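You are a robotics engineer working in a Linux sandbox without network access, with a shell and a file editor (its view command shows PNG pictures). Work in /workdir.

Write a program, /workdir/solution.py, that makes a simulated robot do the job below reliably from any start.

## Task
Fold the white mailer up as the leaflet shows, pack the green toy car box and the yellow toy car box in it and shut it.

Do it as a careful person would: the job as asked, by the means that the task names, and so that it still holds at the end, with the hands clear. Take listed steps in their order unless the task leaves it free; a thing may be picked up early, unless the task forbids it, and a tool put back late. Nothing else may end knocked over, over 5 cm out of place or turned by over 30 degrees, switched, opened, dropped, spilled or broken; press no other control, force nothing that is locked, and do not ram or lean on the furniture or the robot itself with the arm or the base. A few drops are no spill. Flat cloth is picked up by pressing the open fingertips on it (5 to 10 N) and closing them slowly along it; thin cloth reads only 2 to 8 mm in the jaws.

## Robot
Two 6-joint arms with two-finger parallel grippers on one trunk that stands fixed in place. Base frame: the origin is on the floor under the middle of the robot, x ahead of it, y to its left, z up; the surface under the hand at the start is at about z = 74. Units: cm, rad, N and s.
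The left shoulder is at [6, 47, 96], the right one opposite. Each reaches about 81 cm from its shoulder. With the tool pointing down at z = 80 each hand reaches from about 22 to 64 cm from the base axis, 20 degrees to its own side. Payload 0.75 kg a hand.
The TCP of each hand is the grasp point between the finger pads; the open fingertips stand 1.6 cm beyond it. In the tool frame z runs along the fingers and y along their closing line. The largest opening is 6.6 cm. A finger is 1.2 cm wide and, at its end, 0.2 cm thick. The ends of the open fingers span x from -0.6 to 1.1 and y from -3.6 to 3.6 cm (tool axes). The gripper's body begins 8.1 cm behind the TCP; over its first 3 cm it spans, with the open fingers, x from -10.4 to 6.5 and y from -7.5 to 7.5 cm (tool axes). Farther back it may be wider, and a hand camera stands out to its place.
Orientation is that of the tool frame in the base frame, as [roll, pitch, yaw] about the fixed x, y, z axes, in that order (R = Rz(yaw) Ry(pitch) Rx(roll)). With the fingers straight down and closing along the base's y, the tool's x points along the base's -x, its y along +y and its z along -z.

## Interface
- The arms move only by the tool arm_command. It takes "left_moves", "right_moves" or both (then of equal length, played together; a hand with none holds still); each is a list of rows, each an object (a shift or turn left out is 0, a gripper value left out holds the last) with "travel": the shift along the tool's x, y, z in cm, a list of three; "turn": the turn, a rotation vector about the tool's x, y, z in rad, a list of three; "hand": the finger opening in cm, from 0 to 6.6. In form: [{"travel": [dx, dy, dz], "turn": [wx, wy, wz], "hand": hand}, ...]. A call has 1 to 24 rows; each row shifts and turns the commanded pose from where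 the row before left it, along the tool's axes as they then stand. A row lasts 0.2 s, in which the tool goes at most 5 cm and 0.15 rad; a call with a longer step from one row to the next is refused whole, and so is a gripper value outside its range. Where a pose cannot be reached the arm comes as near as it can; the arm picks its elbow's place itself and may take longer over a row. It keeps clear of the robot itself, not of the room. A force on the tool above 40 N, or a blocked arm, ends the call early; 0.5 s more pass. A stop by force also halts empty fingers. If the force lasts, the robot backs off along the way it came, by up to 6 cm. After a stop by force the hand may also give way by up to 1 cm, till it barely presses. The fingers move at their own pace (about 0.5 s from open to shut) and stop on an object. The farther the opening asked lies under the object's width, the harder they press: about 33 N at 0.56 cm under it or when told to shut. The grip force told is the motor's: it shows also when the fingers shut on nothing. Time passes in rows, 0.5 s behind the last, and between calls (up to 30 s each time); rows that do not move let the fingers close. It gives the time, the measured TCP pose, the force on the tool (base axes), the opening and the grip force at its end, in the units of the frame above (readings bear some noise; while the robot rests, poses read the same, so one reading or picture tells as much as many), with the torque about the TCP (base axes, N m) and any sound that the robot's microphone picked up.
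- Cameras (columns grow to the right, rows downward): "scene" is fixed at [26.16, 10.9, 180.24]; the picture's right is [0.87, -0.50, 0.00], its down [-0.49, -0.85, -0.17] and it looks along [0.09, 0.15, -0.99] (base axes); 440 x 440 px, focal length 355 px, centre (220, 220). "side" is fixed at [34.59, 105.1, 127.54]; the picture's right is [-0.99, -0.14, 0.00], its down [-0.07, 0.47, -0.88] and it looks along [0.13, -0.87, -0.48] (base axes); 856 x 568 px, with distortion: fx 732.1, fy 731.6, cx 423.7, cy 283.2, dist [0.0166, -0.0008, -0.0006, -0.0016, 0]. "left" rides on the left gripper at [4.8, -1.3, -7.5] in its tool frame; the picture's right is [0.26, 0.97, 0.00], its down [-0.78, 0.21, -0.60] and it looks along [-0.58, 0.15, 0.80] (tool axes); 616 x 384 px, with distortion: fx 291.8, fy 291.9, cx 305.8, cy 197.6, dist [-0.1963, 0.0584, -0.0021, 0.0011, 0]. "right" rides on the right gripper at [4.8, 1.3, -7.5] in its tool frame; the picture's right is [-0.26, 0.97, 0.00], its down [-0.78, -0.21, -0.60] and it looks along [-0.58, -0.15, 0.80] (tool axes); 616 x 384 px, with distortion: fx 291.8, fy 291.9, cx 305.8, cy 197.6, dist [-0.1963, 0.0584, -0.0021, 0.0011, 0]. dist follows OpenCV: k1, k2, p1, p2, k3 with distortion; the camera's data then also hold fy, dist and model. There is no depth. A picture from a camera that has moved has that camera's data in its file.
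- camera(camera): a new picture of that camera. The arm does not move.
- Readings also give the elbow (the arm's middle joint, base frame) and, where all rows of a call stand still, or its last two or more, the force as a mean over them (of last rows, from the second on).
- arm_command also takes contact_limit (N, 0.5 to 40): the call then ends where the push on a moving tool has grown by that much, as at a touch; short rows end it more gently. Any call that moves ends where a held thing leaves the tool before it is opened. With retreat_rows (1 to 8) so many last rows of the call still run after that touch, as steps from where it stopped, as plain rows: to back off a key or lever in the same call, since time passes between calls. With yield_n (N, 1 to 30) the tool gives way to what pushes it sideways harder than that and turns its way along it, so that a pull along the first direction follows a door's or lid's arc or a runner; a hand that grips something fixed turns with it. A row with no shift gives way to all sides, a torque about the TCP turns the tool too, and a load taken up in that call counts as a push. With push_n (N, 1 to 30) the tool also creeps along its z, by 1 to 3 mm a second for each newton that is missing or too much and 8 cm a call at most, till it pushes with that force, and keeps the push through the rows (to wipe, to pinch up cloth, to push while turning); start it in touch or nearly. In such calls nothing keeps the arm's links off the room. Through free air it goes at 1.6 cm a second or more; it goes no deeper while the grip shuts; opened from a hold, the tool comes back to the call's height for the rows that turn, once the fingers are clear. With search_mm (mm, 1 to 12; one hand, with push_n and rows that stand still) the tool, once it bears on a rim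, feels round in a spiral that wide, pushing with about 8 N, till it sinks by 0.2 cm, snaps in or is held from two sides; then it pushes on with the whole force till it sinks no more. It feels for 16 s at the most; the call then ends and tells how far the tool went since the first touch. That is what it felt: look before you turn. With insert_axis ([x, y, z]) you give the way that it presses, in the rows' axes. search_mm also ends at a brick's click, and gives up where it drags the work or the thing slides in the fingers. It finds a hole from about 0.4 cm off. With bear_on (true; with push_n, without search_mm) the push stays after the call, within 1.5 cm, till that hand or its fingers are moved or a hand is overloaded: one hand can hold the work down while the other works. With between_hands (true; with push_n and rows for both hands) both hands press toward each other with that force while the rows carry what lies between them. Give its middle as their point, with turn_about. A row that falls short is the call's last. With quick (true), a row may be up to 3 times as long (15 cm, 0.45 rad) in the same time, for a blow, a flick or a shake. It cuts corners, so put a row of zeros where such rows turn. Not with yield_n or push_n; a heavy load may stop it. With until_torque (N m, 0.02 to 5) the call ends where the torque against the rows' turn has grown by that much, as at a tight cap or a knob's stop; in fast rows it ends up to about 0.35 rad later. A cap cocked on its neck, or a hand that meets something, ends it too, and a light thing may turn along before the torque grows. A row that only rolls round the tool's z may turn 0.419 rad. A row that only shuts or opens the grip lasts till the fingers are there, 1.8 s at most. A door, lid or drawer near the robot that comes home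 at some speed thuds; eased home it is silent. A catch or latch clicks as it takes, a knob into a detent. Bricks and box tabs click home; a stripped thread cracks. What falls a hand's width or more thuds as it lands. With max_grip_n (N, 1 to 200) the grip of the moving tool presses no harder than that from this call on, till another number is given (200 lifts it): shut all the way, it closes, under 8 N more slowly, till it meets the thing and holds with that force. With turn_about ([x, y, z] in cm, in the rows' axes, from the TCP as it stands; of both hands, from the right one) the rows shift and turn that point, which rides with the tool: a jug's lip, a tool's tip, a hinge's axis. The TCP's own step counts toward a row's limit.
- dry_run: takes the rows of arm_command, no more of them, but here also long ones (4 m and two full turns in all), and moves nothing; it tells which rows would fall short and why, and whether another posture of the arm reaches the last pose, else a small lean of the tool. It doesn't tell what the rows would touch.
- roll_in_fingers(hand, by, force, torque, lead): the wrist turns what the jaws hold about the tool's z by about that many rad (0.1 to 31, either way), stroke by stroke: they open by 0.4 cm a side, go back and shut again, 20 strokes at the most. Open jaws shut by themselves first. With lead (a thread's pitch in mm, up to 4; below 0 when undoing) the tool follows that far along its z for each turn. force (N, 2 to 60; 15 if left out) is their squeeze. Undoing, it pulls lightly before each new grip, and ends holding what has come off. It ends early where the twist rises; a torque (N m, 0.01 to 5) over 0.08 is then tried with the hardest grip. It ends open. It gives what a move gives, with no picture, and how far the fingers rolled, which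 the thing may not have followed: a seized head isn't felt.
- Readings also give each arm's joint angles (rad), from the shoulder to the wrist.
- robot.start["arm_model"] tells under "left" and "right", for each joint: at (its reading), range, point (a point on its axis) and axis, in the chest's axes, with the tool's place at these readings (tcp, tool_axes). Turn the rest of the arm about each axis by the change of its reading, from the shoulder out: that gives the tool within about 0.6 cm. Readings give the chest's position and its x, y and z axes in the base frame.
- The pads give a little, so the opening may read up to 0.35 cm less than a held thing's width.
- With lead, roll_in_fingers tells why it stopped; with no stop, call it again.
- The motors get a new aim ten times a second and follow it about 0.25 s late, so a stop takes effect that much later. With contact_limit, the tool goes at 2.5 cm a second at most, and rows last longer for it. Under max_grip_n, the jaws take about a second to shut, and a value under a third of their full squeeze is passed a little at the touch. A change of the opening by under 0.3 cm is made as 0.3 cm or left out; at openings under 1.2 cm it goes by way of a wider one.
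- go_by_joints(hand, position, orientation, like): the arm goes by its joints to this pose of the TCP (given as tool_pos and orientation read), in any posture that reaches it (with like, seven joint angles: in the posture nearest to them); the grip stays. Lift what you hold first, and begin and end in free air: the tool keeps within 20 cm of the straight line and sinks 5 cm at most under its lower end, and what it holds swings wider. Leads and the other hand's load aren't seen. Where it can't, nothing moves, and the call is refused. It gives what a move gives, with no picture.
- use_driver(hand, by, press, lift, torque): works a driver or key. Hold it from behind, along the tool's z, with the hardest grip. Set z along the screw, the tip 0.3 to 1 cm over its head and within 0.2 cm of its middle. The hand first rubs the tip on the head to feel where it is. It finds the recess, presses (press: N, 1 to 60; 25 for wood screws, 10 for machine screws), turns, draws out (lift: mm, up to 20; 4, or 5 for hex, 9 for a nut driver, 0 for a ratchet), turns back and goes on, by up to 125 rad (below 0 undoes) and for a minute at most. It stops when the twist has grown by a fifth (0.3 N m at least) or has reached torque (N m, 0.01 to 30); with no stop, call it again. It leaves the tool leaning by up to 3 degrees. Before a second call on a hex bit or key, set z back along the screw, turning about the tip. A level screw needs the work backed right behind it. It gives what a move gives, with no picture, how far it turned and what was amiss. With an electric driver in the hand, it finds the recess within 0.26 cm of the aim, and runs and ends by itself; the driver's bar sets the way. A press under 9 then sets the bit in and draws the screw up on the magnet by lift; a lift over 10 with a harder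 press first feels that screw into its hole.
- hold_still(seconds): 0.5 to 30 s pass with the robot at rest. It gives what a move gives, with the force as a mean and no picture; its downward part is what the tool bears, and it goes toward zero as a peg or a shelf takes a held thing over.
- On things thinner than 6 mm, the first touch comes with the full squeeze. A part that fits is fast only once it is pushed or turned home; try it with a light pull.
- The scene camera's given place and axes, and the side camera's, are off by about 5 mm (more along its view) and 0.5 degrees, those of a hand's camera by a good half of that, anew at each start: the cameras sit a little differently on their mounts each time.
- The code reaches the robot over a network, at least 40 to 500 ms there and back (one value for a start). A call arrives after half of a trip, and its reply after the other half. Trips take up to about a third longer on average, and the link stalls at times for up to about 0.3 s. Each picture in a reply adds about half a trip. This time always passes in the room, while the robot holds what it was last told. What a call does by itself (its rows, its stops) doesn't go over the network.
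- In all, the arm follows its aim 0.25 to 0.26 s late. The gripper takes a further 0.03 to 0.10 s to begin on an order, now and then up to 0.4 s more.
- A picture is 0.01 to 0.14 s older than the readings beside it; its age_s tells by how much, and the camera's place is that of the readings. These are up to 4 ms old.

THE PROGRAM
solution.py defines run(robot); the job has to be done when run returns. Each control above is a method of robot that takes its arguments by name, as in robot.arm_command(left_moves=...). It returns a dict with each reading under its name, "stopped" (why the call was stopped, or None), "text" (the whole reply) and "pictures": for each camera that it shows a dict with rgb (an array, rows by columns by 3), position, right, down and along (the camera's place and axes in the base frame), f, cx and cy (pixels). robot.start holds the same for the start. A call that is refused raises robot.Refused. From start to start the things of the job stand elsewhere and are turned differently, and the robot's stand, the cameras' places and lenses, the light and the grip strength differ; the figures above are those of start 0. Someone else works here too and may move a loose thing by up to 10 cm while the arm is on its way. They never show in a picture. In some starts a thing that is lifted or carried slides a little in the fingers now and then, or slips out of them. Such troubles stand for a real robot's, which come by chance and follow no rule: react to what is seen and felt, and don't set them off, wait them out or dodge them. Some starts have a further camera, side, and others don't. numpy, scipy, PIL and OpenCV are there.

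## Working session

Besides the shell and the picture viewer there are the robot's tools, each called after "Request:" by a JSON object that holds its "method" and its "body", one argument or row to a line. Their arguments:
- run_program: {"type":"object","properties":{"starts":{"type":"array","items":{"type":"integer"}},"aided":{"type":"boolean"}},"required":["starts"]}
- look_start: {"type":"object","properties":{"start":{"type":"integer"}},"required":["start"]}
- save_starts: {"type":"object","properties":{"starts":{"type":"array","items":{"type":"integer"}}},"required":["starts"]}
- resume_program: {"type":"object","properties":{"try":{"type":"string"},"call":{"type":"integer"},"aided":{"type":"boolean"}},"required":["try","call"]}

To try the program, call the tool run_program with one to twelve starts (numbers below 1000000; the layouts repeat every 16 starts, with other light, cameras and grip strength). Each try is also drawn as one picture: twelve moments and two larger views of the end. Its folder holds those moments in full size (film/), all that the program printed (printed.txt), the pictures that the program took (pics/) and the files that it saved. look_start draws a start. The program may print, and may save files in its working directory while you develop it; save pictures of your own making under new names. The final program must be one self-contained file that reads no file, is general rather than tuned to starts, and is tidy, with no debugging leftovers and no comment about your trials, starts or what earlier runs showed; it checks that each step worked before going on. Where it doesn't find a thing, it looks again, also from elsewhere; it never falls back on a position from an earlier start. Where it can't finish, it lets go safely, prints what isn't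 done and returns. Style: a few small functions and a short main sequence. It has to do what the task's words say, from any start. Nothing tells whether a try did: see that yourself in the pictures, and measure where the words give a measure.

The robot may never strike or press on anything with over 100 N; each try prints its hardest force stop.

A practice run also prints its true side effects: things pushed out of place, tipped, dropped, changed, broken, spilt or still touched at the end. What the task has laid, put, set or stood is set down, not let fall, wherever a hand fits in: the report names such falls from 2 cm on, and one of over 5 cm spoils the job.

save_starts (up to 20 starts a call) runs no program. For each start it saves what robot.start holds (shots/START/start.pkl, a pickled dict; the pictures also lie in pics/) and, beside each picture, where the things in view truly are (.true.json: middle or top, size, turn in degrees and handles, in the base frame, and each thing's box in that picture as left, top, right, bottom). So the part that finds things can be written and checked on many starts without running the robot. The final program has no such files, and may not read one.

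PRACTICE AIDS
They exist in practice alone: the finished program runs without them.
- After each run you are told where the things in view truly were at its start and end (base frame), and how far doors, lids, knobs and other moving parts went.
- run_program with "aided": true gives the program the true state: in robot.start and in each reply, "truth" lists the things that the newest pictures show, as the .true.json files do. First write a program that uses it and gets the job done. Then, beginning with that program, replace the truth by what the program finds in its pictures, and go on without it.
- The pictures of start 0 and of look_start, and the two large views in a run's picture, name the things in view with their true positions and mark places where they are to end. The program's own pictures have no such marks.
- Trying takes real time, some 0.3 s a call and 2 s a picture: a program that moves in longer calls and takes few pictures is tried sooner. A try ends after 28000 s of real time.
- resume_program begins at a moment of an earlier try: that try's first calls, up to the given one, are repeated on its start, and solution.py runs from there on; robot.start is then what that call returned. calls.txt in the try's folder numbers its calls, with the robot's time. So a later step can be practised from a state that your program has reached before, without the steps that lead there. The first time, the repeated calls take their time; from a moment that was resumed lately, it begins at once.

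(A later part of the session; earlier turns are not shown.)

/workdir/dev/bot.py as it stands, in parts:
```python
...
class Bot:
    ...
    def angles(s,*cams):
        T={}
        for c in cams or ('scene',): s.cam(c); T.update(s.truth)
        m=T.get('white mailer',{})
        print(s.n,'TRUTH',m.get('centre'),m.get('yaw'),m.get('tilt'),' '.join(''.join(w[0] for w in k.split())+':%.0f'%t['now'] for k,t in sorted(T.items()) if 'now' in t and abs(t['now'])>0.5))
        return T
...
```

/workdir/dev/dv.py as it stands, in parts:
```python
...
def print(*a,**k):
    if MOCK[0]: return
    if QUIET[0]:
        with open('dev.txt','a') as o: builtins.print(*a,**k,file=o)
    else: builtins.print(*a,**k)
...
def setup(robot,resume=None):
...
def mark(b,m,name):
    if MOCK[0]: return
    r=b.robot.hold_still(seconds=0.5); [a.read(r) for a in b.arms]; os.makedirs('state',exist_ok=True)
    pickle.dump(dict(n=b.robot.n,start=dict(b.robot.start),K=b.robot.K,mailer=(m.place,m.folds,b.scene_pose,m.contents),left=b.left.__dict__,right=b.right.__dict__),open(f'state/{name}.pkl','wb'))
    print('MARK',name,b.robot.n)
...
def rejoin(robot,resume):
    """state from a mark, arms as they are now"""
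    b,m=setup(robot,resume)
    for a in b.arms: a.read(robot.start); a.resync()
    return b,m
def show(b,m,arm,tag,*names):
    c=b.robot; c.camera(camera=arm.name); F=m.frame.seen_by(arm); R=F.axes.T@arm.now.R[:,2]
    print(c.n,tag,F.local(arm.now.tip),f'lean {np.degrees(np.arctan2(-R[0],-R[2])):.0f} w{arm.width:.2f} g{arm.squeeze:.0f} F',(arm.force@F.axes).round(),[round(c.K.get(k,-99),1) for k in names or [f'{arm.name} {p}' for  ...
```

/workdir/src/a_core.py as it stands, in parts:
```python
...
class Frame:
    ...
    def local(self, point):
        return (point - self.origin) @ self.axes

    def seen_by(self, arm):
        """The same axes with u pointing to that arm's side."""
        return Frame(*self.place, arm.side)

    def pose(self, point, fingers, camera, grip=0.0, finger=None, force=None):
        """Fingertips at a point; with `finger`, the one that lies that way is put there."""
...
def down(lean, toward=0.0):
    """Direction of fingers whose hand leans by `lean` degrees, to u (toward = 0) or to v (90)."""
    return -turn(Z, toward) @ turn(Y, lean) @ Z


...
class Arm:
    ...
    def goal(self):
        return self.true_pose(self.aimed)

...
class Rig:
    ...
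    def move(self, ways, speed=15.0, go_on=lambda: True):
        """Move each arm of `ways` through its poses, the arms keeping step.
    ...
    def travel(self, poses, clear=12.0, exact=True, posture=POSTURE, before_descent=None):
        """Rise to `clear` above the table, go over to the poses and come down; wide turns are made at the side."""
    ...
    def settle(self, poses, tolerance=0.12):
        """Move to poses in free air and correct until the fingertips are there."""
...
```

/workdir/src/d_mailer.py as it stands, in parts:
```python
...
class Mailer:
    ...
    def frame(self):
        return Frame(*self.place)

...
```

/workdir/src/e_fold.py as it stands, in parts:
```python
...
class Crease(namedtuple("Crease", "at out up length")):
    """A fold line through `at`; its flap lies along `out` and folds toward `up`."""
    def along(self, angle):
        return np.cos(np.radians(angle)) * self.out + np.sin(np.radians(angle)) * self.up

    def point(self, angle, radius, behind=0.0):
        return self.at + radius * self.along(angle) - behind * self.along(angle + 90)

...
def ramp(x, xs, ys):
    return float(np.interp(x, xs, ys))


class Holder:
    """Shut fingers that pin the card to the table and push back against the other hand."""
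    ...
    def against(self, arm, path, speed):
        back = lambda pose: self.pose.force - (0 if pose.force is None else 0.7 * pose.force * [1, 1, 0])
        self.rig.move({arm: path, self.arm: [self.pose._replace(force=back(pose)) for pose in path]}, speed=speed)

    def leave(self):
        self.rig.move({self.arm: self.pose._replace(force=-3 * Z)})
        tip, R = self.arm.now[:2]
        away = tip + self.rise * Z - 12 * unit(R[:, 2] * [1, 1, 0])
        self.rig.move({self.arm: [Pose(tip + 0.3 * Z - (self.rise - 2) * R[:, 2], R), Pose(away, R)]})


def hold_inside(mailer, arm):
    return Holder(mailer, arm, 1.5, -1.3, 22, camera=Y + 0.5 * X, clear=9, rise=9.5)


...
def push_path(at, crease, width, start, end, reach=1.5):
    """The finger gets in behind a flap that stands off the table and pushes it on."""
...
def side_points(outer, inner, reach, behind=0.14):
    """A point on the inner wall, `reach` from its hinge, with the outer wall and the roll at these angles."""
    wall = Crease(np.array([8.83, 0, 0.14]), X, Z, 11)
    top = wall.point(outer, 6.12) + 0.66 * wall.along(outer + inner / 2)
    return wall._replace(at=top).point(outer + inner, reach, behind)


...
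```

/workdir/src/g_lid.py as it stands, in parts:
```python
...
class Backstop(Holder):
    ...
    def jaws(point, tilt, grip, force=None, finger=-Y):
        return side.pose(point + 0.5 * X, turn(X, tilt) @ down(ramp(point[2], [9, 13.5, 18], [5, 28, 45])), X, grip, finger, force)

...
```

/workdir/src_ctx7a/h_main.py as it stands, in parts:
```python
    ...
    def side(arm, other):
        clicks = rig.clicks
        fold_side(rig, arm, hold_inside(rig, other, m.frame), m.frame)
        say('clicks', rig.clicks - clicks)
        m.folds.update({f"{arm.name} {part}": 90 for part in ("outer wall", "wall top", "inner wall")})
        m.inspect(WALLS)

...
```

View /workdir/view/a.png

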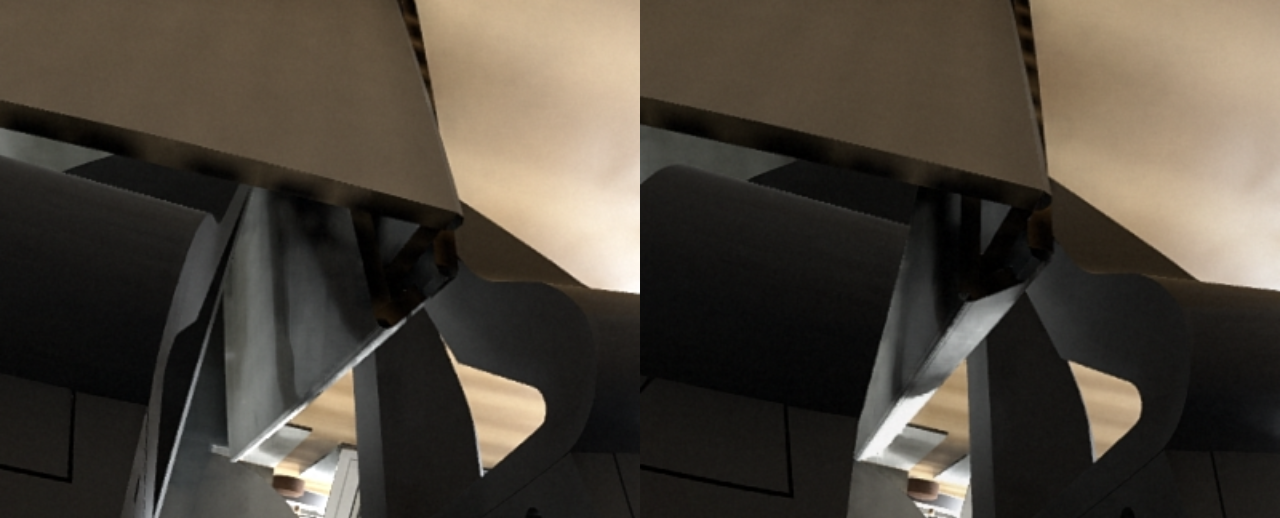

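```bash
cd /workdir; cat > solution.py <<'EOF'
import sys; sys.path.insert(0,'/workdir/dev')
from dv import *
def run(robot):
    b,m=rejoin(robot,('044_start14','walls')); rig=b; arm=b.left; side=m.frame.seen_by(arm); jaws=partial(on_side,side)
    holder=Holder.__new__(Holder); holder.rig=b; holder.arm=b.right; holder.frame=m.frame; holder.rise=9.5
    holder.pose=m.frame.pose([1.5,-1.3,CARD+.05],down(22),Y+.5*X,force=-22*Z)
    st=lambda t:show(b,m,arm,t)
    st('start')
    def astride(outer, inner, reach, height):
        a = side_points(outer, inner, reach)
        b = Crease(np.array([8.83, 0, 0.14]), X, Z, 11).point(outer, height, 0.14)
        return jaws(a, np.degrees(np.arctan2(a[2] - b[2], b[0] - a[0])), np.linalg.norm(a - b), -Z)
    rig.move({arm: [jaws([24, 0, 11], 30, 0), jaws([23.5, 0, 1.5], 35, 0)]})
    path = [jaws(side_points(a, b, reach), 35, grip, -X) for a, b, reach, grip in
            ((10, 45, 4, 0), (20, 60, 3.7, 1), (30, 75, 3.5, 3), (45, 85, 3.5, 5), (60, 90, 3.5, 6), (68, 95, 3.5, 5.4))]
    holder.against(arm, [jaws([20, 0, 2.3], 35, 0)] + path, speed=5); st('rolled')
    for row in ((75, 100, 3.5, 4.3), (88, 110, 3.6, 3.3), (89, 125, 3.9, 2.6)):
        holder.against(arm, [astride(*row)], speed=3); st(row)
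    holder.leave(); st('left'); mark(b,m,'astride')
    path = [jaws([9, 0, w], lean, 4, -2 * Z, X) for w, lean in ((1.6, 12), (1.1, 2))]
    path += [jaws([9, 0, 1.15], lean, grip, None, X) for lean, grip in ((-1, 3.4), (-4, 2.8), (-2, 2.2), (0, 1.7), (2, 1.3))]
    for p in [astride(89, 138, 4.2, 2)] + path:
        rig.move({arm:p}, speed=2); st(round(p.grip,1))
EOF
```

```text
(no output)
```

Request:
{"method": "resume_program", "body": {
  "try": "044_start14",
  "call": 356,
  "aided": true
}}

```text
start 14: the program ran to its end; ended at 847 s after 32 calls; force stops 0; side effects: swap mailer left side is still touched; swap mailer left inner is still touched; picture: runs/047_start14/film.png
truly, at the start (base frame, cm): white mailer middle [32.3, 14.4, 74.1], turned -96.0 degrees; green toy car box middle [49.6, 42.4, 74.9], turned -28.0 degrees; white mailer inside top [32.7, 14.4, 74.3], turned -96.0 degrees; yellow toy car box middle [38.9, -11.4, 74.9], turned 20.0 degrees; white mailer right inner wall middle [30.2, -4.1, 74.1], turned to 0.0 degrees (shut 90.0, open 0.0); white mailer right wall top middle [30.6, -0.8, 74.1], turned to 0.0 degrees (shut 90.0, open 0.0); white mailer right back ear middle [39.3, 2.7, 74.1], turned to 0.0 degrees (shut 90.0, open 0.0); white mailer right outer wall middle [31.0, 2.6, 74.1], turned to -0.0 degrees (shut 90.0, open 0.0); white mailer right lid wing middle [47.8, 2.7, 74.1], turned to 0.0 degrees (shut 90.0, open 0.0); white mailer right front ear middle [22.8, 4.6, 74.1], turned to -0.0 degrees (shut 90.0, open 0.0); white mailer back wall middle [40.7, 13.5, 74.1], turned to -0.0 degrees (shut 90.0, open 0.0); white mailer lid middle [48.9, 12.6, 74.1], turned to -0.0 degrees (shut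 90.0, open 0.0); white mailer front wall middle [23.9, 15.4, 74.1], turned to 0.0 degrees (shut 90.0, open 0.0); white mailer left inner wall middle [34.4, 32.9, 74.1], turned to 0.0 degrees (shut 90.0, open 0.0); white mailer left wall top middle [34.0, 29.6, 74.1], turned to 0.0 degrees (shut 90.0, open 0.0); white mailer left back ear middle [41.8, 24.3, 74.1], turned to 0.0 degrees (shut 90.0, open 0.0)
truly, at the end (base frame, cm): white mailer middle [41.3, 4.9, 74.2], turned -92.0 degrees; green toy car box middle [49.6, 42.4, 74.9], turned -28.0 degrees; white mailer inside top [41.7, 4.9, 74.4], turned -92.0 degrees; yellow toy car box middle [51.4, -24.9, 74.9], turned -10.0 degrees; white mailer left front ear middle [38.2, 13.5, 77.3], turned to 89.9 degrees (shut 90.0, open 0.0); white mailer left outer wall middle [41.6, 13.7, 77.2], turned to 90.4 degrees (shut 90.0, open 0.0); white mailer left inner wall middle [41.6, 12.9, 77.7], turned to 122.6 degrees (shut 90.0, open 0.0); white mailer left wall top middle [41.6, 13.4, 80.5], turned to 51.0 degrees (shut 90.0, open 0.0); white mailer left back ear middle [45.2, 13.3, 77.5], turned to 89.9 degrees (shut 90.0, open 0.0); white mailer front wall middle [35.5, 5.1, 77.2], turned to 83.1 degrees (shut 90.0, open 0.0); white mailer right front ear middle [37.6, -3.3, 77.4], turned to 94.2 degrees (shut 90.0, open 0.0); white mailer right wall top middle [40.8, -10.4, 74.3], turned to 0.3 degrees (shut 90.0, open 0.0); white mailer right outer wall middle [40.9, -7.0, 74.3], turned to 0.1 degrees (shut 90.0, open 0.0); white mailer right inner wall middle [40.7, -13.7, 74.3], turned to 0.2 degrees (shut 90.0, open 0.0); white mailer back wall middle [47.3, 4.7, 77.2], turned to 78.8 degrees (shut 90.0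, open 0.0); white mailer right lid wing middle [48.6, -5.2, 85.4], turned to 0.0 degrees (shut 90.0, open 0.0)
truly, parts that move: white mailer right inner wall turns from 90 (shut) to 0 (open) degrees: 0 at the start, -0.1 to 0.3 on the way, 0.2 at the end; white mailer right wall top turns from 90 (shut) to 0 (open) degrees: 0 at the start, 0 to 0.5 on the way, 0.3 at the end; white mailer right back ear turns from 90 (shut) to 0 (open) degrees: 0 at the start, -46.5 to 172 on the way, 93.4 at the end; white mailer right outer wall turns from 90 (shut) to 0 (open) degrees: -0 at the start, -0 to 0.9 on the way, 0.1 at the end; white mailer right lid wing turns from 90 (shut) to 0 (open) degrees: 0 at the start, 0 to 0.1 on the way, 0 at the end; white mailer right front ear turns from 90 (shut) to 0 (open) degrees: -0 at the start, -72.8 to 172 on the way, 94.2 at the end; white mailer back wall turns from 90 (shut) to 0 (open) degrees: -0 at the start, -0 to 87.5 on the way, 78.8 at the end; white mailer lid turns from 90 (shut) to 0 (open) degrees: -0 at the start, -0 to 2 on the way, 1 at the end
```

```bash
cd /workdir; cat runs/047*/dev.txt
```

```text
336 start [16.87 -0.51 14.31] lean 24 w6.60 g0 F [-1. -1. -4.] [16.7, 1.0, 40.2] clicks 0
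339 rolled [ 9.7  -2.37  6.48] lean 35 w5.36 g0 F [ 4. -4.  3.] [71.0, 10.3, 81.6] clicks 0
341 (75, 100, 3.5, 4.3) [ 8.44 -2.33  5.99] lean 38 w4.47 g0 F [ 4. -3.  4.] [76.7, 11.1, 89.0] clicks 0
343 (88, 110, 3.6, 3.3) [ 7.06 -2.35  4.99] lean 29 w4.47 g1 F [ 4. -5.  4.] [90.5, 10.9, 99.6] clicks 0
345 (89, 125, 3.9, 2.6) [ 6.95 -2.29  4.1 ] lean 24 w4.47 g0 F [ 5. -3.  3.] [90.5, 10.7, 112.7] clicks 0
348 left [ 6.93 -2.31  4.06] lean 24 w4.47 g0 F [ 4. -4.  3.] [89.9, 10.4, 113.8] clicks 0
MARK astride 349
351 3.9 [ 7.06 -2.29  3.3 ] lean 21 w3.90 g0 F [ 5. -4.  3.] [90.1, 8.9, 129.0] clicks 0
353 4 [ 6.79 -1.93  2.53] lean 13 w3.93 g1 F [ 4. -5.  5.] [90.4, 14.0, 129.0] clicks 0
355 4 [ 6.85 -0.84  1.47] lean 2 w3.95 g3 F [ 5. -5.  4.] [90.4, 19.2, 127.3] clicks 0
356 >>  ['stopped in row 1 (left hand): the held thing left the tool; the commanded pose is now the measured one']
358 3.4 [ 7.31 -0.57  1.2 ] lean -1 w3.20 g4 F [ 6. -5.  5.] [90.2, 29.3, 123.1] clicks 0
360 2.8 [ 7.69 -0.71  0.92] lean -4 w2.91 g9 F [ 6. -3.  2.] [90.3, 34.2, 124.1] clicks 0
362 2.2 [ 7.99 -0.77  0.94] lean -2 w2.42 g13 F [-3.  2. -4.] [90.3, 40.0, 123.8] clicks 0
364 1.7 [ 8.16 -0.76  1.  ] lean -0 w1.85 g8 F [-6.  4. -3.] [90.3, 46.3, 123.1] clicks 0
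365 >>  ['stopped in row 1 (left hand): the held thing left the tool; the commanded pose is now the measured one']
367 1.3 [ 8.82 -0.56  1.02] lean 2 w1.43 g8 F [ 4. -4.  1.] [90.4, 51.0, 122.7] clicks 0
```

```bash
cd /workdir; for r in 029 030 031 032; do echo == $r; grep -v '^ *$' runs/${r}_start14/printed.txt | cut -c1-150 | tail -24; done
```

```text
== 029
124  T [38.5, 5.4, 74.2] -88.0  lbe:-10 lfe:-35 lwt:1 rbe:90 rfe:-35 rlw:1
130  r tip [ 6.   -4.04  1.47] F [-4.  5. -5.] w 0.0
131  T [43.7, 7.5, 74.2] -69.0  bw:74 fw:85 lbe:-10 lfe:-34 lwt:1 rbe:90 rfe:-55
133  T [43.7, 7.5, 74.2] -69.0  bw:74 fw:85 lbe:-10 lfe:-34 lwt:1 rfe:-55
Traceback (most recent call last):
  File "solution.py", line 8, in run
    fold_ear(b,arm,H,F,1); fold_ear(b,arm,H,F,-1); H.leave()
    ~~~~~~~~^^^^^^^^^^^^^
  File "/workdir/src/c_fold.py", line 150, in fold_ear
    holder.against(arm, path, speed=8)
    ~~~~~~~~~~~~~~^^^^^^^^^^^^^^^^^^^^
  File "/workdir/src/c_fold.py", line 42, in against
    self.rig.move({arm: path, self.arm: [self.pose._replace(force=back(pose)) for pose in path]}, speed=speed)
    ~~~~~~~~~~~~~^^^^^^^^^^^^^^^^^^^^^^^^^^^^^^^^^^^^^^^^^^^^^^^^^^^^^^^^^^^^^^^^^^^^^^^^^^^^^^^^^^^^^^^^^^^^^
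  File "/workdir/src/a_core.py", line 227, in move
    tracks[arm] += self.leg(arm, tracks[arm][-1], a, b, count, by_joints)
                   ~~~~~~~~^^^^^^^^^^^^^^^^^^^^^^^^^^^^^^^^^^^^^^^^^^^^^^
  File "/workdir/src/a_core.py", line 250, in leg
    raise Failure(f"the {arm.name} arm cannot reach {b.tip.round()} {q.round(2)}")
dv.Failure: the left arm cannot reach [44. 15. 76.] [ 0.58  0.63  2.1   2.29  0.52 -3.05]
== 030
122  r tip [5.63 3.88 1.32] F [-4.  5. -5.] w 0.0
123  T [38.6, 5.3, 74.2] -89.0  bw:64 fw:85 lbe:-10 lfe:-35 lwt:1 rbe:167 rfe:-35
125  T [38.6, 5.3, 74.2] -89.0  lbe:-10 lfe:-35 lwt:1 rbe:94 rfe:-35
132  r tip [ 5.48 -3.87  1.24] F [-1.  5. -0.] w 0.0
133  T [39.0, 5.4, 74.2] -88.0  bw:64 fw:79 lbe:-10 lfe:-34 lwt:1 rbe:94 rfe:172
135  T [38.9, 5.4, 74.2] -88.0  fw:79 lbe:-10 lfe:-34 lwt:1 rbe:94 rfe:98
147  l tip [-5.58  4.    1.4 ] F [ 2.  4. -5.] w 0.0
148  T [39.2, 5.5, 74.2] -89.0  bw:69 fw:79 lbe:160 lfe:-34 lwt:1 rbe:94 rfe:98 rwt:1
150  T [39.2, 5.5, 74.2] -89.0  lbe:90 lfe:-34 lwt:1 rbe:94 rfe:97 rwt:1
157  l tip [-5.23 -4.48  1.31] F [-2. -2.  4.] w 0.0
158  T [39.6, 5.5, 74.2] -90.0  bw:69 fw:56 lbe:90 lfe:172 lwt:1 rbe:94 rfe:97 rwt:1
160  T [39.6, 5.5, 74.2] -90.0  fw:67 lbe:90 lfe:97 lwt:1 rbe:94 rfe:97 rwt:1
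163  T [39.6, 5.6, 74.2] -90.0  lbe:90 lfe:97 lwt:1 rbe:94 rfe:97 rwt:1
MARK ears call 164
== 031
192  T [39.6, 5.6, 74.1] -90.0  bw:81 fw:86 lbe:90 lfe:97 llw:1 lwt:1 rbe:94 rfe:97 rwt:1
MARK stood call 193
floor [ 0.91  0.1  -0.03]
edge [ 0.16  0.28 -0.  ]
205  T [39.6, 5.6, 74.1] -90.0  bw:81 fw:86 lbe:90 lfe:97 liw:12 llw:1 lwt:5 rbe:94 rfe:97
208  T [39.6, 5.6, 74.1] -90.0  bw:81 fw:86 lbe:90 lfe:97 liw:34 llw:1 low:38 lwt:57 rbe:94 rfe:97
210  T [39.6, 5.6, 74.1] -90.0  bw:81 fw:86 lbe:90 lfe:97 liw:15 llw:1 low:15 rbe:94 rfe:97 rwt:1
MARK sideleft call 211
215  T [39.6, 5.6, 74.1] -90.0  bw:81 fw:86 lbe:90 lfe:97 liw:29 llw:1 low:71 lwt:60 rbe:94 rfe:97
216  l tip [-8.22 -2.26  5.71] F [-3. -2.  3.] w 4.47
217  T [39.6, 5.6, 74.1] -90.0  bw:81 fw:86 lbe:90 lfe:97 liw:29 llw:1 low:80 lwt:64 rbe:94 rfe:97
218  l tip [-6.96 -2.23  4.52] F [-7. -3.  5.] w 4.5
219  T [39.6, 5.6, 74.1] -90.0  bw:82 fw:86 lbe:94 lfe:97 liw:32 llw:1 low:91 lwt:76 rbe:94 rfe:97
220 >> ['stopped in row 3 (left hand): the held thing left the tool; the commanded pose is now the measured one']
220  l tip [-7.3  -2.19  3.3 ] F [-1. -1.  2.] w 3.33
221  T [39.6, 5.5, 74.1] -90.0  bw:82 fw:85 lbe:95 lfe:97 liw:60 llw:1 low:90 lwt:80 rbe:94 rfe:97
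222  l tip [-7.84 -2.1   2.94] F [-6. -3.  8.] w 1.82
223  T [39.7, 5.4, 74.1] -89.0  bw:83 fw:85 lbe:93 lfe:93 liw:83 llw:1 low:90 lwt:82 rbe:94 rfe:97
224  l tip [-7.97 -2.06  3.04] F [-6. -3.  8.] w 1.77
225  T [39.7, 5.4, 74.1] -89.0  bw:83 fw:85 lbe:93 lfe:94 liw:85 llw:1 low:91 lwt:81 rbe:94 rfe:97
226  l tip [-7.98 -2.07  3.06] F [-4. -3.  8.] w 1.77
228  T [39.7, 5.4, 74.1] -89.0  bw:83 fw:85 lbe:93 lfe:94 liw:86 llw:1 low:91 lwt:80 rbe:94 rfe:97
232  T [39.7, 5.4, 74.1] -89.0  bw:81 fw:85 lbe:88 lfe:89 liw:49 llw:1 low:54 lwt:48 rbe:94 rfe:97
MARK left call 233
== 032
217 a l tip [-7.35 -2.22  1.75] F [-5. -3.  5.] w 3.17
    [88.6, 80.0, 73.9, 89.9, 89.2] 3.4
MARK astride call 219
220 >> ['stopped in row 1 (left hand): the held thing left the tool; the commanded pose is now the measured one']
220 (89, 158, 5, 1.3) l tip [-7.61 -2.35  1.44] F [-1. -1.  0.] w 2.6
    [88.7, 79.9, 80.2, 89.9, 89.2] 1.5
222 (89, 163, 5, 1.2) l tip [-7.76 -2.23  1.43] F [-4. -3.  4.] w 2.55
    [88.8, 79.6, 84.2, 89.9, 89.2] 0.6
224 (89, 168, 5, 1.2) l tip [-7.99 -2.3   1.37] F [-4. -4.  4.] w 1.98
    [89.0, 80.0, 88.4, 89.5, 89.3] 1.5
226 (89, 174, 5, 1.2) l tip [-8.28 -2.26  1.31] F [-5. -3.  5.] w 1.3
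    [89.6, 70.2, 105.3, 89.4, 89.4] 4.6
228 shut l tip [-8.43 -2.2   1.27] F [-6. -5.  6.] w 0.83
    [90.0, 68.9, 111.1, 89.5, 89.5] 21.5
230 lift l tip [-8.43 -2.21  1.27] F [-4. -4. -1.] w 0.83
    [90.0, 69.1, 110.9, 89.5, 89.5] 20.9
232 press l tip [-8.43 -2.3   1.26] F [-7. -4. 14.] w 0.83
    [90.0, 69.2, 110.8, 89.5, 89.5] 21.2
234 open l tip [-8.47 -2.45  0.78] F [-1. -1. -0.] w 2.55
    [89.4, 69.1, 103.1, 89.4, 89.4] 0.8
```

```bash
cd /workdir; cat > solution.py <<'EOF'
import sys; sys.path.insert(0,'/workdir/dev')
from dv import *
def run(robot):
    b,m=rejoin(robot,('044_start14','walls')); rig=b; arm=b.left; side=m.frame.seen_by(arm); jaws=partial(on_side,side)
    holder=Holder.__new__(Holder); holder.rig=b; holder.arm=b.right; holder.frame=m.frame; holder.rise=9.5
    holder.pose=m.frame.pose([1.5,-1.3,CARD+.05],down(22),Y+.5*X,force=-22*Z)
    st=lambda t:show(b,m,arm,t)
    wall=Crease(np.array([8.83, 0, 0.14]), X, Z, 11)
    def astride(outer, inner, reach, height):
        a = side_points(outer, inner, reach)
        b = wall.point(outer, height, 0.14)
        return jaws(a, np.degrees(np.arctan2(a[2] - b[2], b[0] - a[0])), np.linalg.norm(a - b), -Z)
    rig.move({arm: [jaws([24, 0, 11], 30, 0), jaws([23.5, 0, 2.5], 40, 0)]})
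    path = [jaws(side_points(a, 45, 1.0), 40, grip, 1.5*wall.along(a+90)) for a,grip in ((20,0),(35,0),(50,1.5),(65,3),(78,4.2),(89,4.4))]
    holder.against(arm, [jaws([20, 0, 3], 40, 0)] + path[:2], speed=5); st('35')
    holder.against(arm, path[2:], speed=5); st('rolled')
    for roll,reach,push in ((55,1.1,6),(65,1.2,9),(80,1.5,8),(92,2.3,5),(100,3.3,3)):
        holder.against(arm, [jaws(side_points(89,roll,reach),38,4.4,push*(wall.along(179+roll)+0.6*wall.along(89+roll)))], speed=3); st((roll,reach))
    for row in ((88, 110, 3.6, 3.3), (89, 125, 3.9, 2.6)):
        holder.against(arm, [astride(*row)], speed=3); st(row)
    holder.leave()
    path = [jaws([9, 0, w], lean, 4, -2 * Z, X) for w, lean in ((1.6, 12), (1.1, 2))]
    path += [jaws([9, 0, 1.15], lean, grip, None, X) for lean, grip in ((-1, 3.4), (-4, 2.8), (-2, 2.2), (0, 1.7), (2, 1.3))]
    for p in [astride(89, 138, 4.2, 2)] + path:
        rig.move({arm:p}, speed=2); st(round(p.grip,1))
EOF
```

```text
(no output)
```

Request:
{"method": "resume_program", "body": {
  "try": "044_start14",
  "call": 356,
  "aided": true
}}

```text
start 14: the program ran to its end; ended at 853 s after 40 calls; force stops 0; side effects: swap mailer left side is still touched; swap mailer left inner is still touched; picture: runs/048_start14/film.png
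truly, at the start (base frame, cm): white mailer middle [32.3, 14.4, 74.1], turned -96.0 degrees; green toy car box middle [49.6, 42.4, 74.9], turned -28.0 degrees; white mailer inside top [32.7, 14.4, 74.3], turned -96.0 degrees; yellow toy car box middle [38.9, -11.4, 74.9], turned 20.0 degrees; white mailer right inner wall middle [30.2, -4.1, 74.1], turned to 0.0 degrees (shut 90.0, open 0.0); white mailer right wall top middle [30.6, -0.8, 74.1], turned to 0.0 degrees (shut 90.0, open 0.0); white mailer right back ear middle [39.3, 2.7, 74.1], turned to 0.0 degrees (shut 90.0, open 0.0); white mailer right outer wall middle [31.0, 2.6, 74.1], turned to -0.0 degrees (shut 90.0, open 0.0); white mailer right lid wing middle [47.8, 2.7, 74.1], turned to 0.0 degrees (shut 90.0, open 0.0); white mailer right front ear middle [22.8, 4.6, 74.1], turned to -0.0 degrees (shut 90.0, open 0.0); white mailer back wall middle [40.7, 13.5, 74.1], turned to -0.0 degrees (shut 90.0, open 0.0); white mailer lid middle [48.9, 12.6, 74.1], turned to -0.0 degrees (shut 90.0, open 0.0); white mailer front wall middle [23.9, 15.4, 74.1], turned to 0.0 degrees (shut 90.0, open 0.0); white mailer left inner wall middle [34.4, 32.9, 74.1], turned to 0.0 degrees (shut 90.0, open 0.0); white mailer left wall top middle [34.0, 29.6, 74.1], turned to 0.0 degrees (shut 90.0, open 0.0); white mailer left back ear middle [41.8, 24.3, 74.1], turned to 0.0 degrees (shut 90.0, open 0.0)
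truly, at the end (base frame, cm): white mailer middle [41.3, 4.5, 74.1], turned -92.0 degrees; green toy car box middle [49.6, 42.4, 74.9], turned -28.0 degrees; white mailer inside top [41.7, 4.5, 74.3], turned -92.0 degrees; yellow toy car box middle [51.4, -24.9, 74.9], turned -10.0 degrees; white mailer left front ear middle [38.3, 13.1, 77.3], turned to 89.9 degrees (shut 90.0, open 0.0); white mailer left outer wall middle [41.7, 13.3, 77.2], turned to 90.4 degrees (shut 90.0, open 0.0); white mailer left inner wall middle [41.6, 12.4, 77.7], turned to 121.7 degrees (shut 90.0, open 0.0); white mailer left wall top middle [41.7, 13.0, 80.5], turned to 52.2 degrees (shut 90.0, open 0.0); white mailer left back ear middle [45.3, 12.8, 77.5], turned to 89.9 degrees (shut 90.0, open 0.0); white mailer front wall middle [35.5, 4.7, 77.1], turned to 83.0 degrees (shut 90.0, open 0.0); white mailer right front ear middle [37.5, -3.7, 77.3], turned to 94.2 degrees (shut 90.0, open 0.0); white mailer right wall top middle [40.6, -10.8, 74.2], turned to 0.6 degrees (shut 90.0, open 0.0); white mailer right lid wing middle [48.3, -5.8, 85.3], turned to 0.0 degrees (shut 90.0, open 0.0); white mailer right outer wall middle [40.8, -7.4, 74.2], turned to 0.1 degrees (shut 90.0, open 0.0); white mailer right back ear middle [44.5, -4.0, 77.5], turned to 93.4 degrees (shut 90.0, open 0.0); white mailer back wall middle [47.3, 4.2, 77.2], turned to 79.3 degrees (shut 90.0, open 0.0)
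truly, parts that move: white mailer right inner wall turns from 90 (shut) to 0 (open) degrees: 0 at the start, -0.1 to 0 on the way, -0.1 at the end; white mailer right wall top turns from 90 (shut) to 0 (open) degrees: 0 at the start, 0 to 0.7 on the way, 0.6 at the end; white mailer right back ear turns from 90 (shut) to 0 (open) degrees: 0 at the start, 0 to 93.6 on the way, 93.4 at the end; white mailer right outer wall turns from 90 (shut) to 0 (open) degrees: -0 at the start, -0.7 to 0.6 on the way, 0.1 at the end; white mailer right lid wing turns from 90 (shut) to 0 (open) degrees: 0 at the start, 0 to 0 on the way, 0 at the end; white mailer right front ear turns from 90 (shut) to 0 (open) degrees: -0 at the start, -0 to 94.4 on the way, 94.2 at the end; white mailer back wall turns from 90 (shut) to 0 (open) degrees: -0 at the start, -0 to 79.3 on the way, 79.3 at the end; white mailer lid turns from 90 (shut) to 0 (open) degrees: -0 at the start, -0 to 1 on the way, 1 at the end
```

```bash
cd /workdir; cat runs/048*/dev.txt
```

```text
338 35 [14.51 -2.38  5.58] lean 40 w0.00 g24 F [ 2. -2. -4.] [35.9, 3.5, 49.4] clicks 0
340 rolled [ 9.75 -2.31  6.81] lean 40 w4.47 g0 F [ 4. -3.  3.] [82.6, 5.9, 58.8] clicks 0
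342 (55, 1.1) [ 8.8  -2.86  6.92] lean 39 w4.47 g0 F [ 0. -0. -3.] [88.4, 5.6, 57.9] clicks 0
344 (65, 1.2) [ 8.3  -3.11  6.63] lean 39 w4.47 g1 F [ 4. -2.  3.] [90.5, 7.1, 65.4] clicks 0
346 (80, 1.5) [ 8.14 -3.08  6.13] lean 38 w4.50 g1 F [ 4. -3.  4.] [90.5, 9.2, 76.0] clicks 0
348 (92, 2.3) [ 7.71 -2.93  5.62] lean 38 w4.47 g1 F [ 5. -4.  4.] [90.5, 12.8, 84.2] clicks 0
350 (100, 3.3) [ 7.11 -2.56  5.09] lean 38 w4.37 g1 F [ 6. -4.  6.] [90.6, 11.0, 94.4] clicks 0
352 (88, 110, 3.6, 3.3) [ 6.98 -2.45  5.09] lean 30 w4.68 g0 F [ 1. -2. -2.] [90.2, 10.1, 96.7] clicks 0
354 (89, 125, 3.9, 2.6) [ 6.98 -2.35  4.06] lean 24 w4.37 g1 F [ 4. -3.  3.] [90.5, 10.7, 114.3] clicks 0
358 3.9 [ 7.05 -2.32  3.38] lean 21 w3.77 g1 F [ 4. -3.  3.] [90.1, 8.7, 129.3] clicks 0
360 4 [ 6.71 -1.99  2.53] lean 12 w4.11 g0 F [ 4. -4.  3.] [90.4, 11.7, 129.7] clicks 0
362 4 [ 6.85 -0.83  1.53] lean 2 w3.90 g3 F [ 4. -6.  4.] [90.4, 19.8, 127.2] clicks 0
364 3.4 [ 7.35 -0.58  1.4 ] lean -1 w3.35 g6 F [ 5. -4.  3.] [90.4, 28.0, 125.3] clicks 0
366 2.8 [ 7.69 -0.63  1.35] lean -4 w2.96 g10 F [ 6. -4.  1.] [90.3, 34.1, 124.2] clicks 0
367 >>  ['stopped in row 1 (left hand): the held thing left the tool; the commanded pose is now the measured one']
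369 2.2 [ 7.96 -0.6   1.34] lean -2 w2.26 g6 F [ 6. -5. 10.] [90.3, 43.0, 122.6] clicks 0
370 >>  ['stopped in row 1 (left hand): the held thing left the tool; the commanded pose is now the measured one']
372 1.7 [ 8.1  -0.51  1.38] lean 0 w1.77 g4 F [ 5. -6.  5.] [90.3, 47.6, 122.3] clicks 0
373 >>  ['stopped in row 1 (left hand): the held thing left the tool; the commanded pose is now the measured one']
375 1.3 [ 8.44 -0.44  1.32] lean 2 w1.38 g4 F [ 2. -3.  7.] [90.4, 52.1, 121.7] clicks 0
```

```bash
cd /workdir; cat > solution.py <<'EOF'
import sys; sys.path.insert(0,'/workdir/dev')
from dv import *
def run(robot):
    b,m=rejoin(robot,('044_start14','walls')); rig=b; arm=b.left; side=m.frame.seen_by(arm); jaws=partial(on_side,side)
    holder=Holder.__new__(Holder); holder.rig=b; holder.arm=b.right; holder.frame=m.frame; holder.rise=9.5
    holder.pose=m.frame.pose([1.5,-1.3,CARD+.05],down(22),Y+.5*X,force=-22*Z)
    def st(t):
        y=arm.now.R[:,1]*np.sign(arm.now.R[2,1]); show(b,m,arm,(t,side.local(arm.now.tip+y*arm.width/2)[[0,2]]))
    wall=Crease(np.array([8.83, 0, 0.14]), X, Z, 11)
    def astride(outer, inner, reach, height):
        a = side_points(outer, inner, reach)
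        b = wall.point(outer, height, 0.14)
        return jaws(a, np.degrees(np.arctan2(a[2] - b[2], b[0] - a[0])), np.linalg.norm(a - b), -Z)
    rig.move({arm: [jaws([24, 0, 11], 30, 0), jaws([22, 0, 1.8], 40, 0)]}); rig.settle({arm:jaws([22, 0, 1.8], 40, 0)})
    path = [jaws(wall.point(a,6.5,0.2), 40, grip, 1.5*wall.along(a+90)) for a,grip in ((25,0),(38,0),(50,1.5),(65,3),(78,4.2),(88,4.4))]
    holder.against(arm, [jaws([18, 0, 2.2], 40, 0)] + path[:2], speed=5); st('35')
    holder.against(arm, path[2:], speed=5); st('rolled')
    for u,w,f in ((8.7,7.2,(3,0)),(8.5,7.3,(7,3)),(8.4,7.25,(10,5)),(8.2,7.1,(12,8)),(7.5,6.9,(8,8)),(6.5,6.6,(4,5))):
        holder.against(arm, [jaws([u,0,w],38,4.4,-f[0]*X-f[1]*Z)], speed=3); st(f)
    for row in ((88, 110, 3.6, 3.3), (89, 125, 3.9, 2.6)):
        holder.against(arm, [astride(*row)], speed=3); st('a')
EOF
```

```text
(no output)
```

Request:
{"method": "resume_program", "body": {
  "try": "044_start14",
  "call": 356,
  "aided": true
}}

```text
start 14: the program ran to its end; ended at 834 s after 24 calls; force stops 0; side effects: swap mailer is still touched; swap mailer left side is still touched; swap mailer left inner is still touched; picture: runs/049_start14/film.png
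truly, at the start (base frame, cm): white mailer middle [32.3, 14.4, 74.1], turned -96.0 degrees; green toy car box middle [49.6, 42.4, 74.9], turned -28.0 degrees; white mailer inside top [32.7, 14.4, 74.3], turned -96.0 degrees; yellow toy car box middle [38.9, -11.4, 74.9], turned 20.0 degrees; white mailer right inner wall middle [30.2, -4.1, 74.1], turned to 0.0 degrees (shut 90.0, open 0.0); white mailer right wall top middle [30.6, -0.8, 74.1], turned to 0.0 degrees (shut 90.0, open 0.0); white mailer right back ear middle [39.3, 2.7, 74.1], turned to 0.0 degrees (shut 90.0, open 0.0); white mailer right outer wall middle [31.0, 2.6, 74.1], turned to -0.0 degrees (shut 90.0, open 0.0); white mailer right lid wing middle [47.8, 2.7, 74.1], turned to 0.0 degrees (shut 90.0, open 0.0); white mailer right front ear middle [22.8, 4.6, 74.1], turned to -0.0 degrees (shut 90.0, open 0.0); white mailer back wall middle [40.7, 13.5, 74.1], turned to -0.0 degrees (shut 90.0, open 0.0); white mailer lid middle [48.9, 12.6, 74.1], turned to -0.0 degrees (shut 90.0, open 0.0); white mailer front wall middle [23.9, 15.4, 74.1], turned to 0.0 degrees (shut 90.0, open 0.0); white mailer left inner wall middle [34.4, 32.9, 74.1], turned to 0.0 degrees (shut 90.0, open 0.0); white mailer left wall top middle [34.0, 29.6, 74.1], turned to 0.0 degrees (shut 90.0, open 0.0); white mailer left back ear middle [41.8, 24.3, 74.1], turned to 0.0 degrees (shut 90.0, open 0.0)
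truly, at the end (base frame, cm): white mailer middle [40.1, 4.1, 74.1], turned -93.0 degrees; green toy car box middle [49.6, 42.4, 74.9], turned -28.0 degrees; white mailer inside top [40.5, 4.0, 74.3], turned -93.0 degrees; yellow toy car box middle [51.4, -24.9, 74.9], turned -10.0 degrees; white mailer left front ear middle [37.3, 12.5, 77.2], turned to 95.0 degrees (shut 90.0, open 0.0); white mailer left wall top middle [40.5, 12.7, 80.6], turned to 11.0 degrees (shut 90.0, open 0.0); white mailer left inner wall middle [40.4, 10.1, 79.3], turned to 110.4 degrees (shut 90.0, open 0.0); white mailer left outer wall middle [40.5, 12.8, 77.2], turned to 90.6 degrees (shut 90.0, open 0.0); white mailer front wall middle [34.5, 4.3, 77.2], turned to 86.2 degrees (shut 90.0, open 0.0); white mailer left back ear middle [44.3, 12.3, 77.5], turned to 91.0 degrees (shut 90.0, open 0.0); white mailer right front ear middle [36.5, -4.1, 77.2], turned to 94.4 degrees (shut 90.0, open 0.0); white mailer back wall middle [46.2, 3.8, 77.1], turned to 76.2 degrees (shut 90.0, open 0.0); white mailer right back ear middle [43.5, -4.5, 77.5], turned to 93.6 degrees (shut 90.0, open 0.0); white mailer right outer wall middle [39.6, -7.8, 74.2], turned to 0.1 degrees (shut 90.0, open 0.0); white mailer left lid wing middle [48.5, 13.6, 85.2], turned to 1.4 degrees (shut 90.0, open 0.0); white mailer lid middle [48.1, 3.7, 85.2], turned to 1.0 degrees (shut 90.0, open 0.0)
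truly, parts that move: white mailer right inner wall turns from 90 (shut) to 0 (open) degrees: 0 at the start, 0 to 0 on the way, 0 at the end; white mailer right wall top turns from 90 (shut) to 0 (open) degrees: 0 at the start, 0 to 0.1 on the way, 0.1 at the end; white mailer right back ear turns from 90 (shut) to 0 (open) degrees: 0 at the start, 0 to 93.6 on the way, 93.6 at the end; white mailer right outer wall turns from 90 (shut) to 0 (open) degrees: -0 at the start, -0 to 0.1 on the way, 0.1 at the end; white mailer right lid wing turns from 90 (shut) to 0 (open) degrees: 0 at the start, 0 to 0 on the way, 0 at the end; white mailer right front ear turns from 90 (shut) to 0 (open) degrees: -0 at the start, -0 to 94.4 on the way, 94.4 at the end; white mailer back wall turns from 90 (shut) to 0 (open) degrees: -0 at the start, -0 to 76.2 on the way, 76.2 at the end; white mailer lid turns from 90 (shut) to 0 (open) degrees: -0 at the start, -0 to 1 on the way, 1 at the end
```

```bash
cd /workdir; cat runs/049*/dev.txt
```

```text
341 ('35', array([14.33,  4.24])) [14.33 -2.25  4.24] lean 40 w0.00 g25 F [ 4. -3. -3.] [36.6, 2.0, 40.4] clicks 0
343 ('rolled', array([9.28, 7.09])) [10.97 -2.25  5.64] lean 41 w4.45 g0 F [ 3. -3.  3.] [86.9, 1.8, 40.3] clicks 0
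345 ((3, 0), array([8.39, 7.72])) [10.12 -2.48  6.32] lean 39 w4.45 g0 F [ 2.  0. -3.] [90.4, 1.9, 40.3] clicks 0
347 ((7, 3), array([7.9 , 7.94])) [ 9.62 -2.64  6.53] lean 39 w4.45 g0 F [ 3. -0. -2.] [90.5, 4.3, 46.2] clicks 0
349 ((10, 5), array([7.29, 8.06])) [ 9.01 -2.95  6.65] lean 40 w4.45 g0 F [ 5. -2.  3.] [90.5, 6.4, 54.6] clicks 0
351 ((12, 8), array([6.88, 7.71])) [ 8.61 -3.22  6.29] lean 39 w4.47 g0 F [ 4. -1.  4.] [90.6, 8.9, 68.2] clicks 0
353 ((8, 8), array([6.69, 7.24])) [ 8.42 -3.21  5.83] lean 39 w4.47 g0 F [ 5. -5.  6.] [90.6, 12.6, 79.5] clicks 0
355 ((4, 5), array([5.88, 7.04])) [ 7.62 -2.91  5.64] lean 39 w4.47 g0 F [ 5. -6.  4.] [90.6, 12.3, 83.5] clicks 0
357 ('a', array([4.95, 6.32])) [ 6.87 -2.36  5.19] lean 31 w4.47 g1 F [ 5. -4.  4.] [90.6, 11.4, 94.9] clicks 0
359 ('a', array([4.99, 5.31])) [ 6.89 -2.08  4.39] lean 26 w4.21 g1 F [ 5. -4.  4.] [90.6, 11.0, 110.4] clicks 0
```

```bash
cd /workdir; cat > solution.py <<'EOF'
import sys; sys.path.insert(0,'/workdir/dev')
from dv import *
def flick2(rig, arm, holder, at, crease, width, preload, angles):
    foot = crease.at * [1, 1, 0] + width * crease.out
    felt = lambda: (arm.now.tip - at(foot).tip) @ holder.frame.seen_by(arm).axes
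    rig.travel({arm: at(foot + 0.9 * crease.out + 3 * Z)}, clear=8)
    rig.move({arm: at(foot + 0.9 * crease.out + 0.8 * Z)}, speed=5)
    rig.move({arm: at(foot + 0.9 * crease.out, -4 * Z)}, speed=2)
    floor = np.clip(felt()[2], -0.4, 0.4) * Z
    holder.against(arm, [at(foot + floor + (1 - t) * 0.9 * crease.out, -t * preload * crease.out - 2.5 * Z)
                         for t in np.linspace(0.2, 1, 5)], speed=3)
    print('felt',felt())
    crease = crease._replace(at=crease.at + floor + np.clip(felt() @ crease.out, -0.5, 0.5) * crease.out)
    holder.against(arm, [at(crease.point(a, width - 0.1, 0.1), -preload * crease.along(a)) for a in angles], speed=20)
    show(rig,M[0],arm,'up')
    holder.against(arm, [at(crease.point(angles[-1], width + 1.5)), at(crease.point(0.6*angles[-1], width + 2.5))], speed=8)
    return crease
M=[]
def run(robot):
    b,m=setup(robot,('044_start14','walls')); rig=b; M.append(m)
    for arm,other,pre in((b.right,b.left,10),(b.left,b.right,8)):
        side=m.frame.seen_by(arm); jaws=partial(on_side,side)
        holder=hold_inside(m,other)
        st=lambda t:show(b,m,arm,t)
        at = lambda point, force=None, a=0: side.pose(point, down(ramp(a, [30, 120], [12, 24])), -Y, OPEN, X, force)
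        wall=flick2(rig,arm,holder,at,Crease(np.array([8.83,-0.5,0.14]),X,Z,11),12.48,pre,(13,27,41)); st('flicked')
        if arm is b.right:
            holder.leave(); b.travel({arm:Pose(arm.home,arm.goal.R)},exact=False); continue
        rig.move({arm: [at(wall.point(8, 14)), at(wall.point(1.5, 13.4))]}, speed=6)
        path = push_path(at, wall, 12.48, 0, 80)
        holder.against(arm, [at(wall.point(1.5, 12.48), -2 * X)] + path, speed=8); st('pushed')
        holder.against(arm, path[-2:-5:-1]+[at(wall.point(40,15),a=80)], speed=10); st('raised')
        mark(b,m,'raised')
EOF
```

```text
(no output)
```

Request:
{"method": "resume_program", "body": {
  "try": "044_start14",
  "call": 335,
  "aided": true
}}

```text
start 14: the program ran to its end; ended at 864 s after 51 calls; force stops 0; side effects: swap mailer is still touched; picture: runs/050_start14/film.png
truly, at the start (base frame, cm): white mailer middle [32.3, 14.4, 74.1], turned -96.0 degrees; green toy car box middle [49.6, 42.4, 74.9], turned -28.0 degrees; white mailer inside top [32.7, 14.4, 74.3], turned -96.0 degrees; yellow toy car box middle [38.9, -11.4, 74.9], turned 20.0 degrees; white mailer right inner wall middle [30.2, -4.1, 74.1], turned to 0.0 degrees (shut 90.0, open 0.0); white mailer right wall top middle [30.6, -0.8, 74.1], turned to 0.0 degrees (shut 90.0, open 0.0); white mailer right back ear middle [39.3, 2.7, 74.1], turned to 0.0 degrees (shut 90.0, open 0.0); white mailer right outer wall middle [31.0, 2.6, 74.1], turned to -0.0 degrees (shut 90.0, open 0.0); white mailer right lid wing middle [47.8, 2.7, 74.1], turned to 0.0 degrees (shut 90.0, open 0.0); white mailer right front ear middle [22.8, 4.6, 74.1], turned to -0.0 degrees (shut 90.0, open 0.0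); white mailer back wall middle [40.7, 13.5, 74.1], turned to -0.0 degrees (shut 90.0, open 0.0); white mailer lid middle [48.9, 12.6, 74.1], turned to -0.0 degrees (shut 90.0, open 0.0); white mailer front wall middle [23.9, 15.4, 74.1], turned to 0.0 degrees (shut 90.0, open 0.0); white mailer left inner wall middle [34.4, 32.9, 74.1], turned to 0.0 degrees (shut 90.0, open 0.0); white mailer left wall top middle [34.0, 29.6, 74.1], turned to 0.0 degrees (shut 90.0, open 0.0); white mailer left back ear middle [41.8, 24.3, 74.1], turned to 0.0 degrees (shut 90.0, open 0.0)
truly, at the end (base frame, cm): white mailer middle [40.1, 4.0, 74.1], turned -92.0 degrees; green toy car box middle [49.6, 42.4, 74.9], turned -28.0 degrees; white mailer inside top [40.5, 4.0, 74.3], turned -92.0 degrees; yellow toy car box middle [51.4, -24.9, 74.9], turned -10.0 degrees; white mailer front wall middle [34.5, 4.2, 77.2], turned to 86.2 degrees (shut 90.0, open 0.0); white mailer right front ear middle [36.5, -4.2, 77.2], turned to 94.4 degrees (shut 90.0, open 0.0); white mailer left inner wall middle [40.8, 21.1, 79.1], turned to 6.1 degrees (shut 90.0, open 0.0); white mailer back wall middle [46.2, 3.7, 77.1], turned to 76.1 degrees (shut 90.0, open 0.0); white mailer right back ear middle [43.5, -4.5, 77.5], turned to 93.6 degrees (shut 90.0, open 0.0); white mailer left wall top middle [40.7, 18.7, 76.8], turned to 14.2 degrees (shut 90.0, open 0.0); white mailer right outer wall middle [39.6, -7.9, 74.2], turned to 0.0 degrees (shut 90.0, open 0.0); white mailer left front ear middle [37.2, 12.5, 77.2], turned to 93.1 degrees (shut 90.0, open 0.0); white mailer left back ear middle [44.2, 12.3, 77.5], turned to 90.8 degrees (shut 90.0, open 0.0); white mailer left lid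 wing middle [48.5, 13.6, 85.2], turned to 1.4 degrees (shut 90.0, open 0.0); white mailer left outer wall middle [40.6, 15.6, 75.4], turned to 23.8 degrees (shut 90.0, open 0.0); white mailer lid middle [48.1, 3.7, 85.2], turned to 0.9 degrees (shut 90.0, open 0.0)
truly, parts that move: white mailer right inner wall turns from 90 (shut) to 0 (open) degrees: 0 at the start, -0.1 to 3.9 on the way, 3.9 at the end; white mailer right wall top turns from 90 (shut) to 0 (open) degrees: 0 at the start, 0 to 4.9 on the way, 4.9 at the end; white mailer right back ear turns from 90 (shut) to 0 (open) degrees: 0 at the start, -46.5 to 172 on the way, 93.6 at the end; white mailer right outer wall turns from 90 (shut) to 0 (open) degrees: -0 at the start, -0 to 0.9 on the way, 0 at the end; white mailer right lid wing turns from 90 (shut) to 0 (open) degrees: 0 at the start, 0 to 0.1 on the way, 0 at the end; white mailer right front ear turns from 90 (shut) to 0 (open) degrees: -0 at the start, -72.8 to 172 on the way, 94.4 at the end; white mailer back wall turns from 90 (shut) to 0 (open) degrees: -0 at the start, -0 to 87.5 on the way, 76.1 at the end; white mailer lid turns from 90 (shut) to 0 (open) degrees: -0 at the start, -0 to 2 on the way, 0.9 at the end
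```

```bash
cd /workdir; cat runs/050*/dev.txt
```

```text
felt [0.26 0.05 0.15]
351 up [13.84 -1.8   8.68] lean 13 w6.60 g0 F [-0.  0. -4.] [0.0, 4.9, 3.9] clicks 0
353 flicked [19.55 -0.57  7.02] lean 12 w6.60 g0 F [-5.  4. -2.] [0.0, 4.9, 3.9] clicks 0
felt [-0.12 -0.08  0.21]
378 up [13.56 -1.29  8.94] lean 13 w6.60 g0 F [ 0. -1. -3.] [0.1, 4.9, 2.2] clicks 0
380 flicked [19.09 -0.48  7.3 ] lean 12 w6.60 g0 F [-1.  1.  3.] [0.1, 4.9, 2.2] clicks 0
383 pushed [ 7.65 -0.26 12.36] lean 19 w6.60 g0 F [ 6. -5.  1.] [55.1, 33.0, 17.4] clicks 0
385 raised [17.06 -0.4  10.97] lean 19 w6.60 g0 F [-4.  5. -2.] [23.8, 14.2, 6.1] clicks 0
MARK raised 386
```

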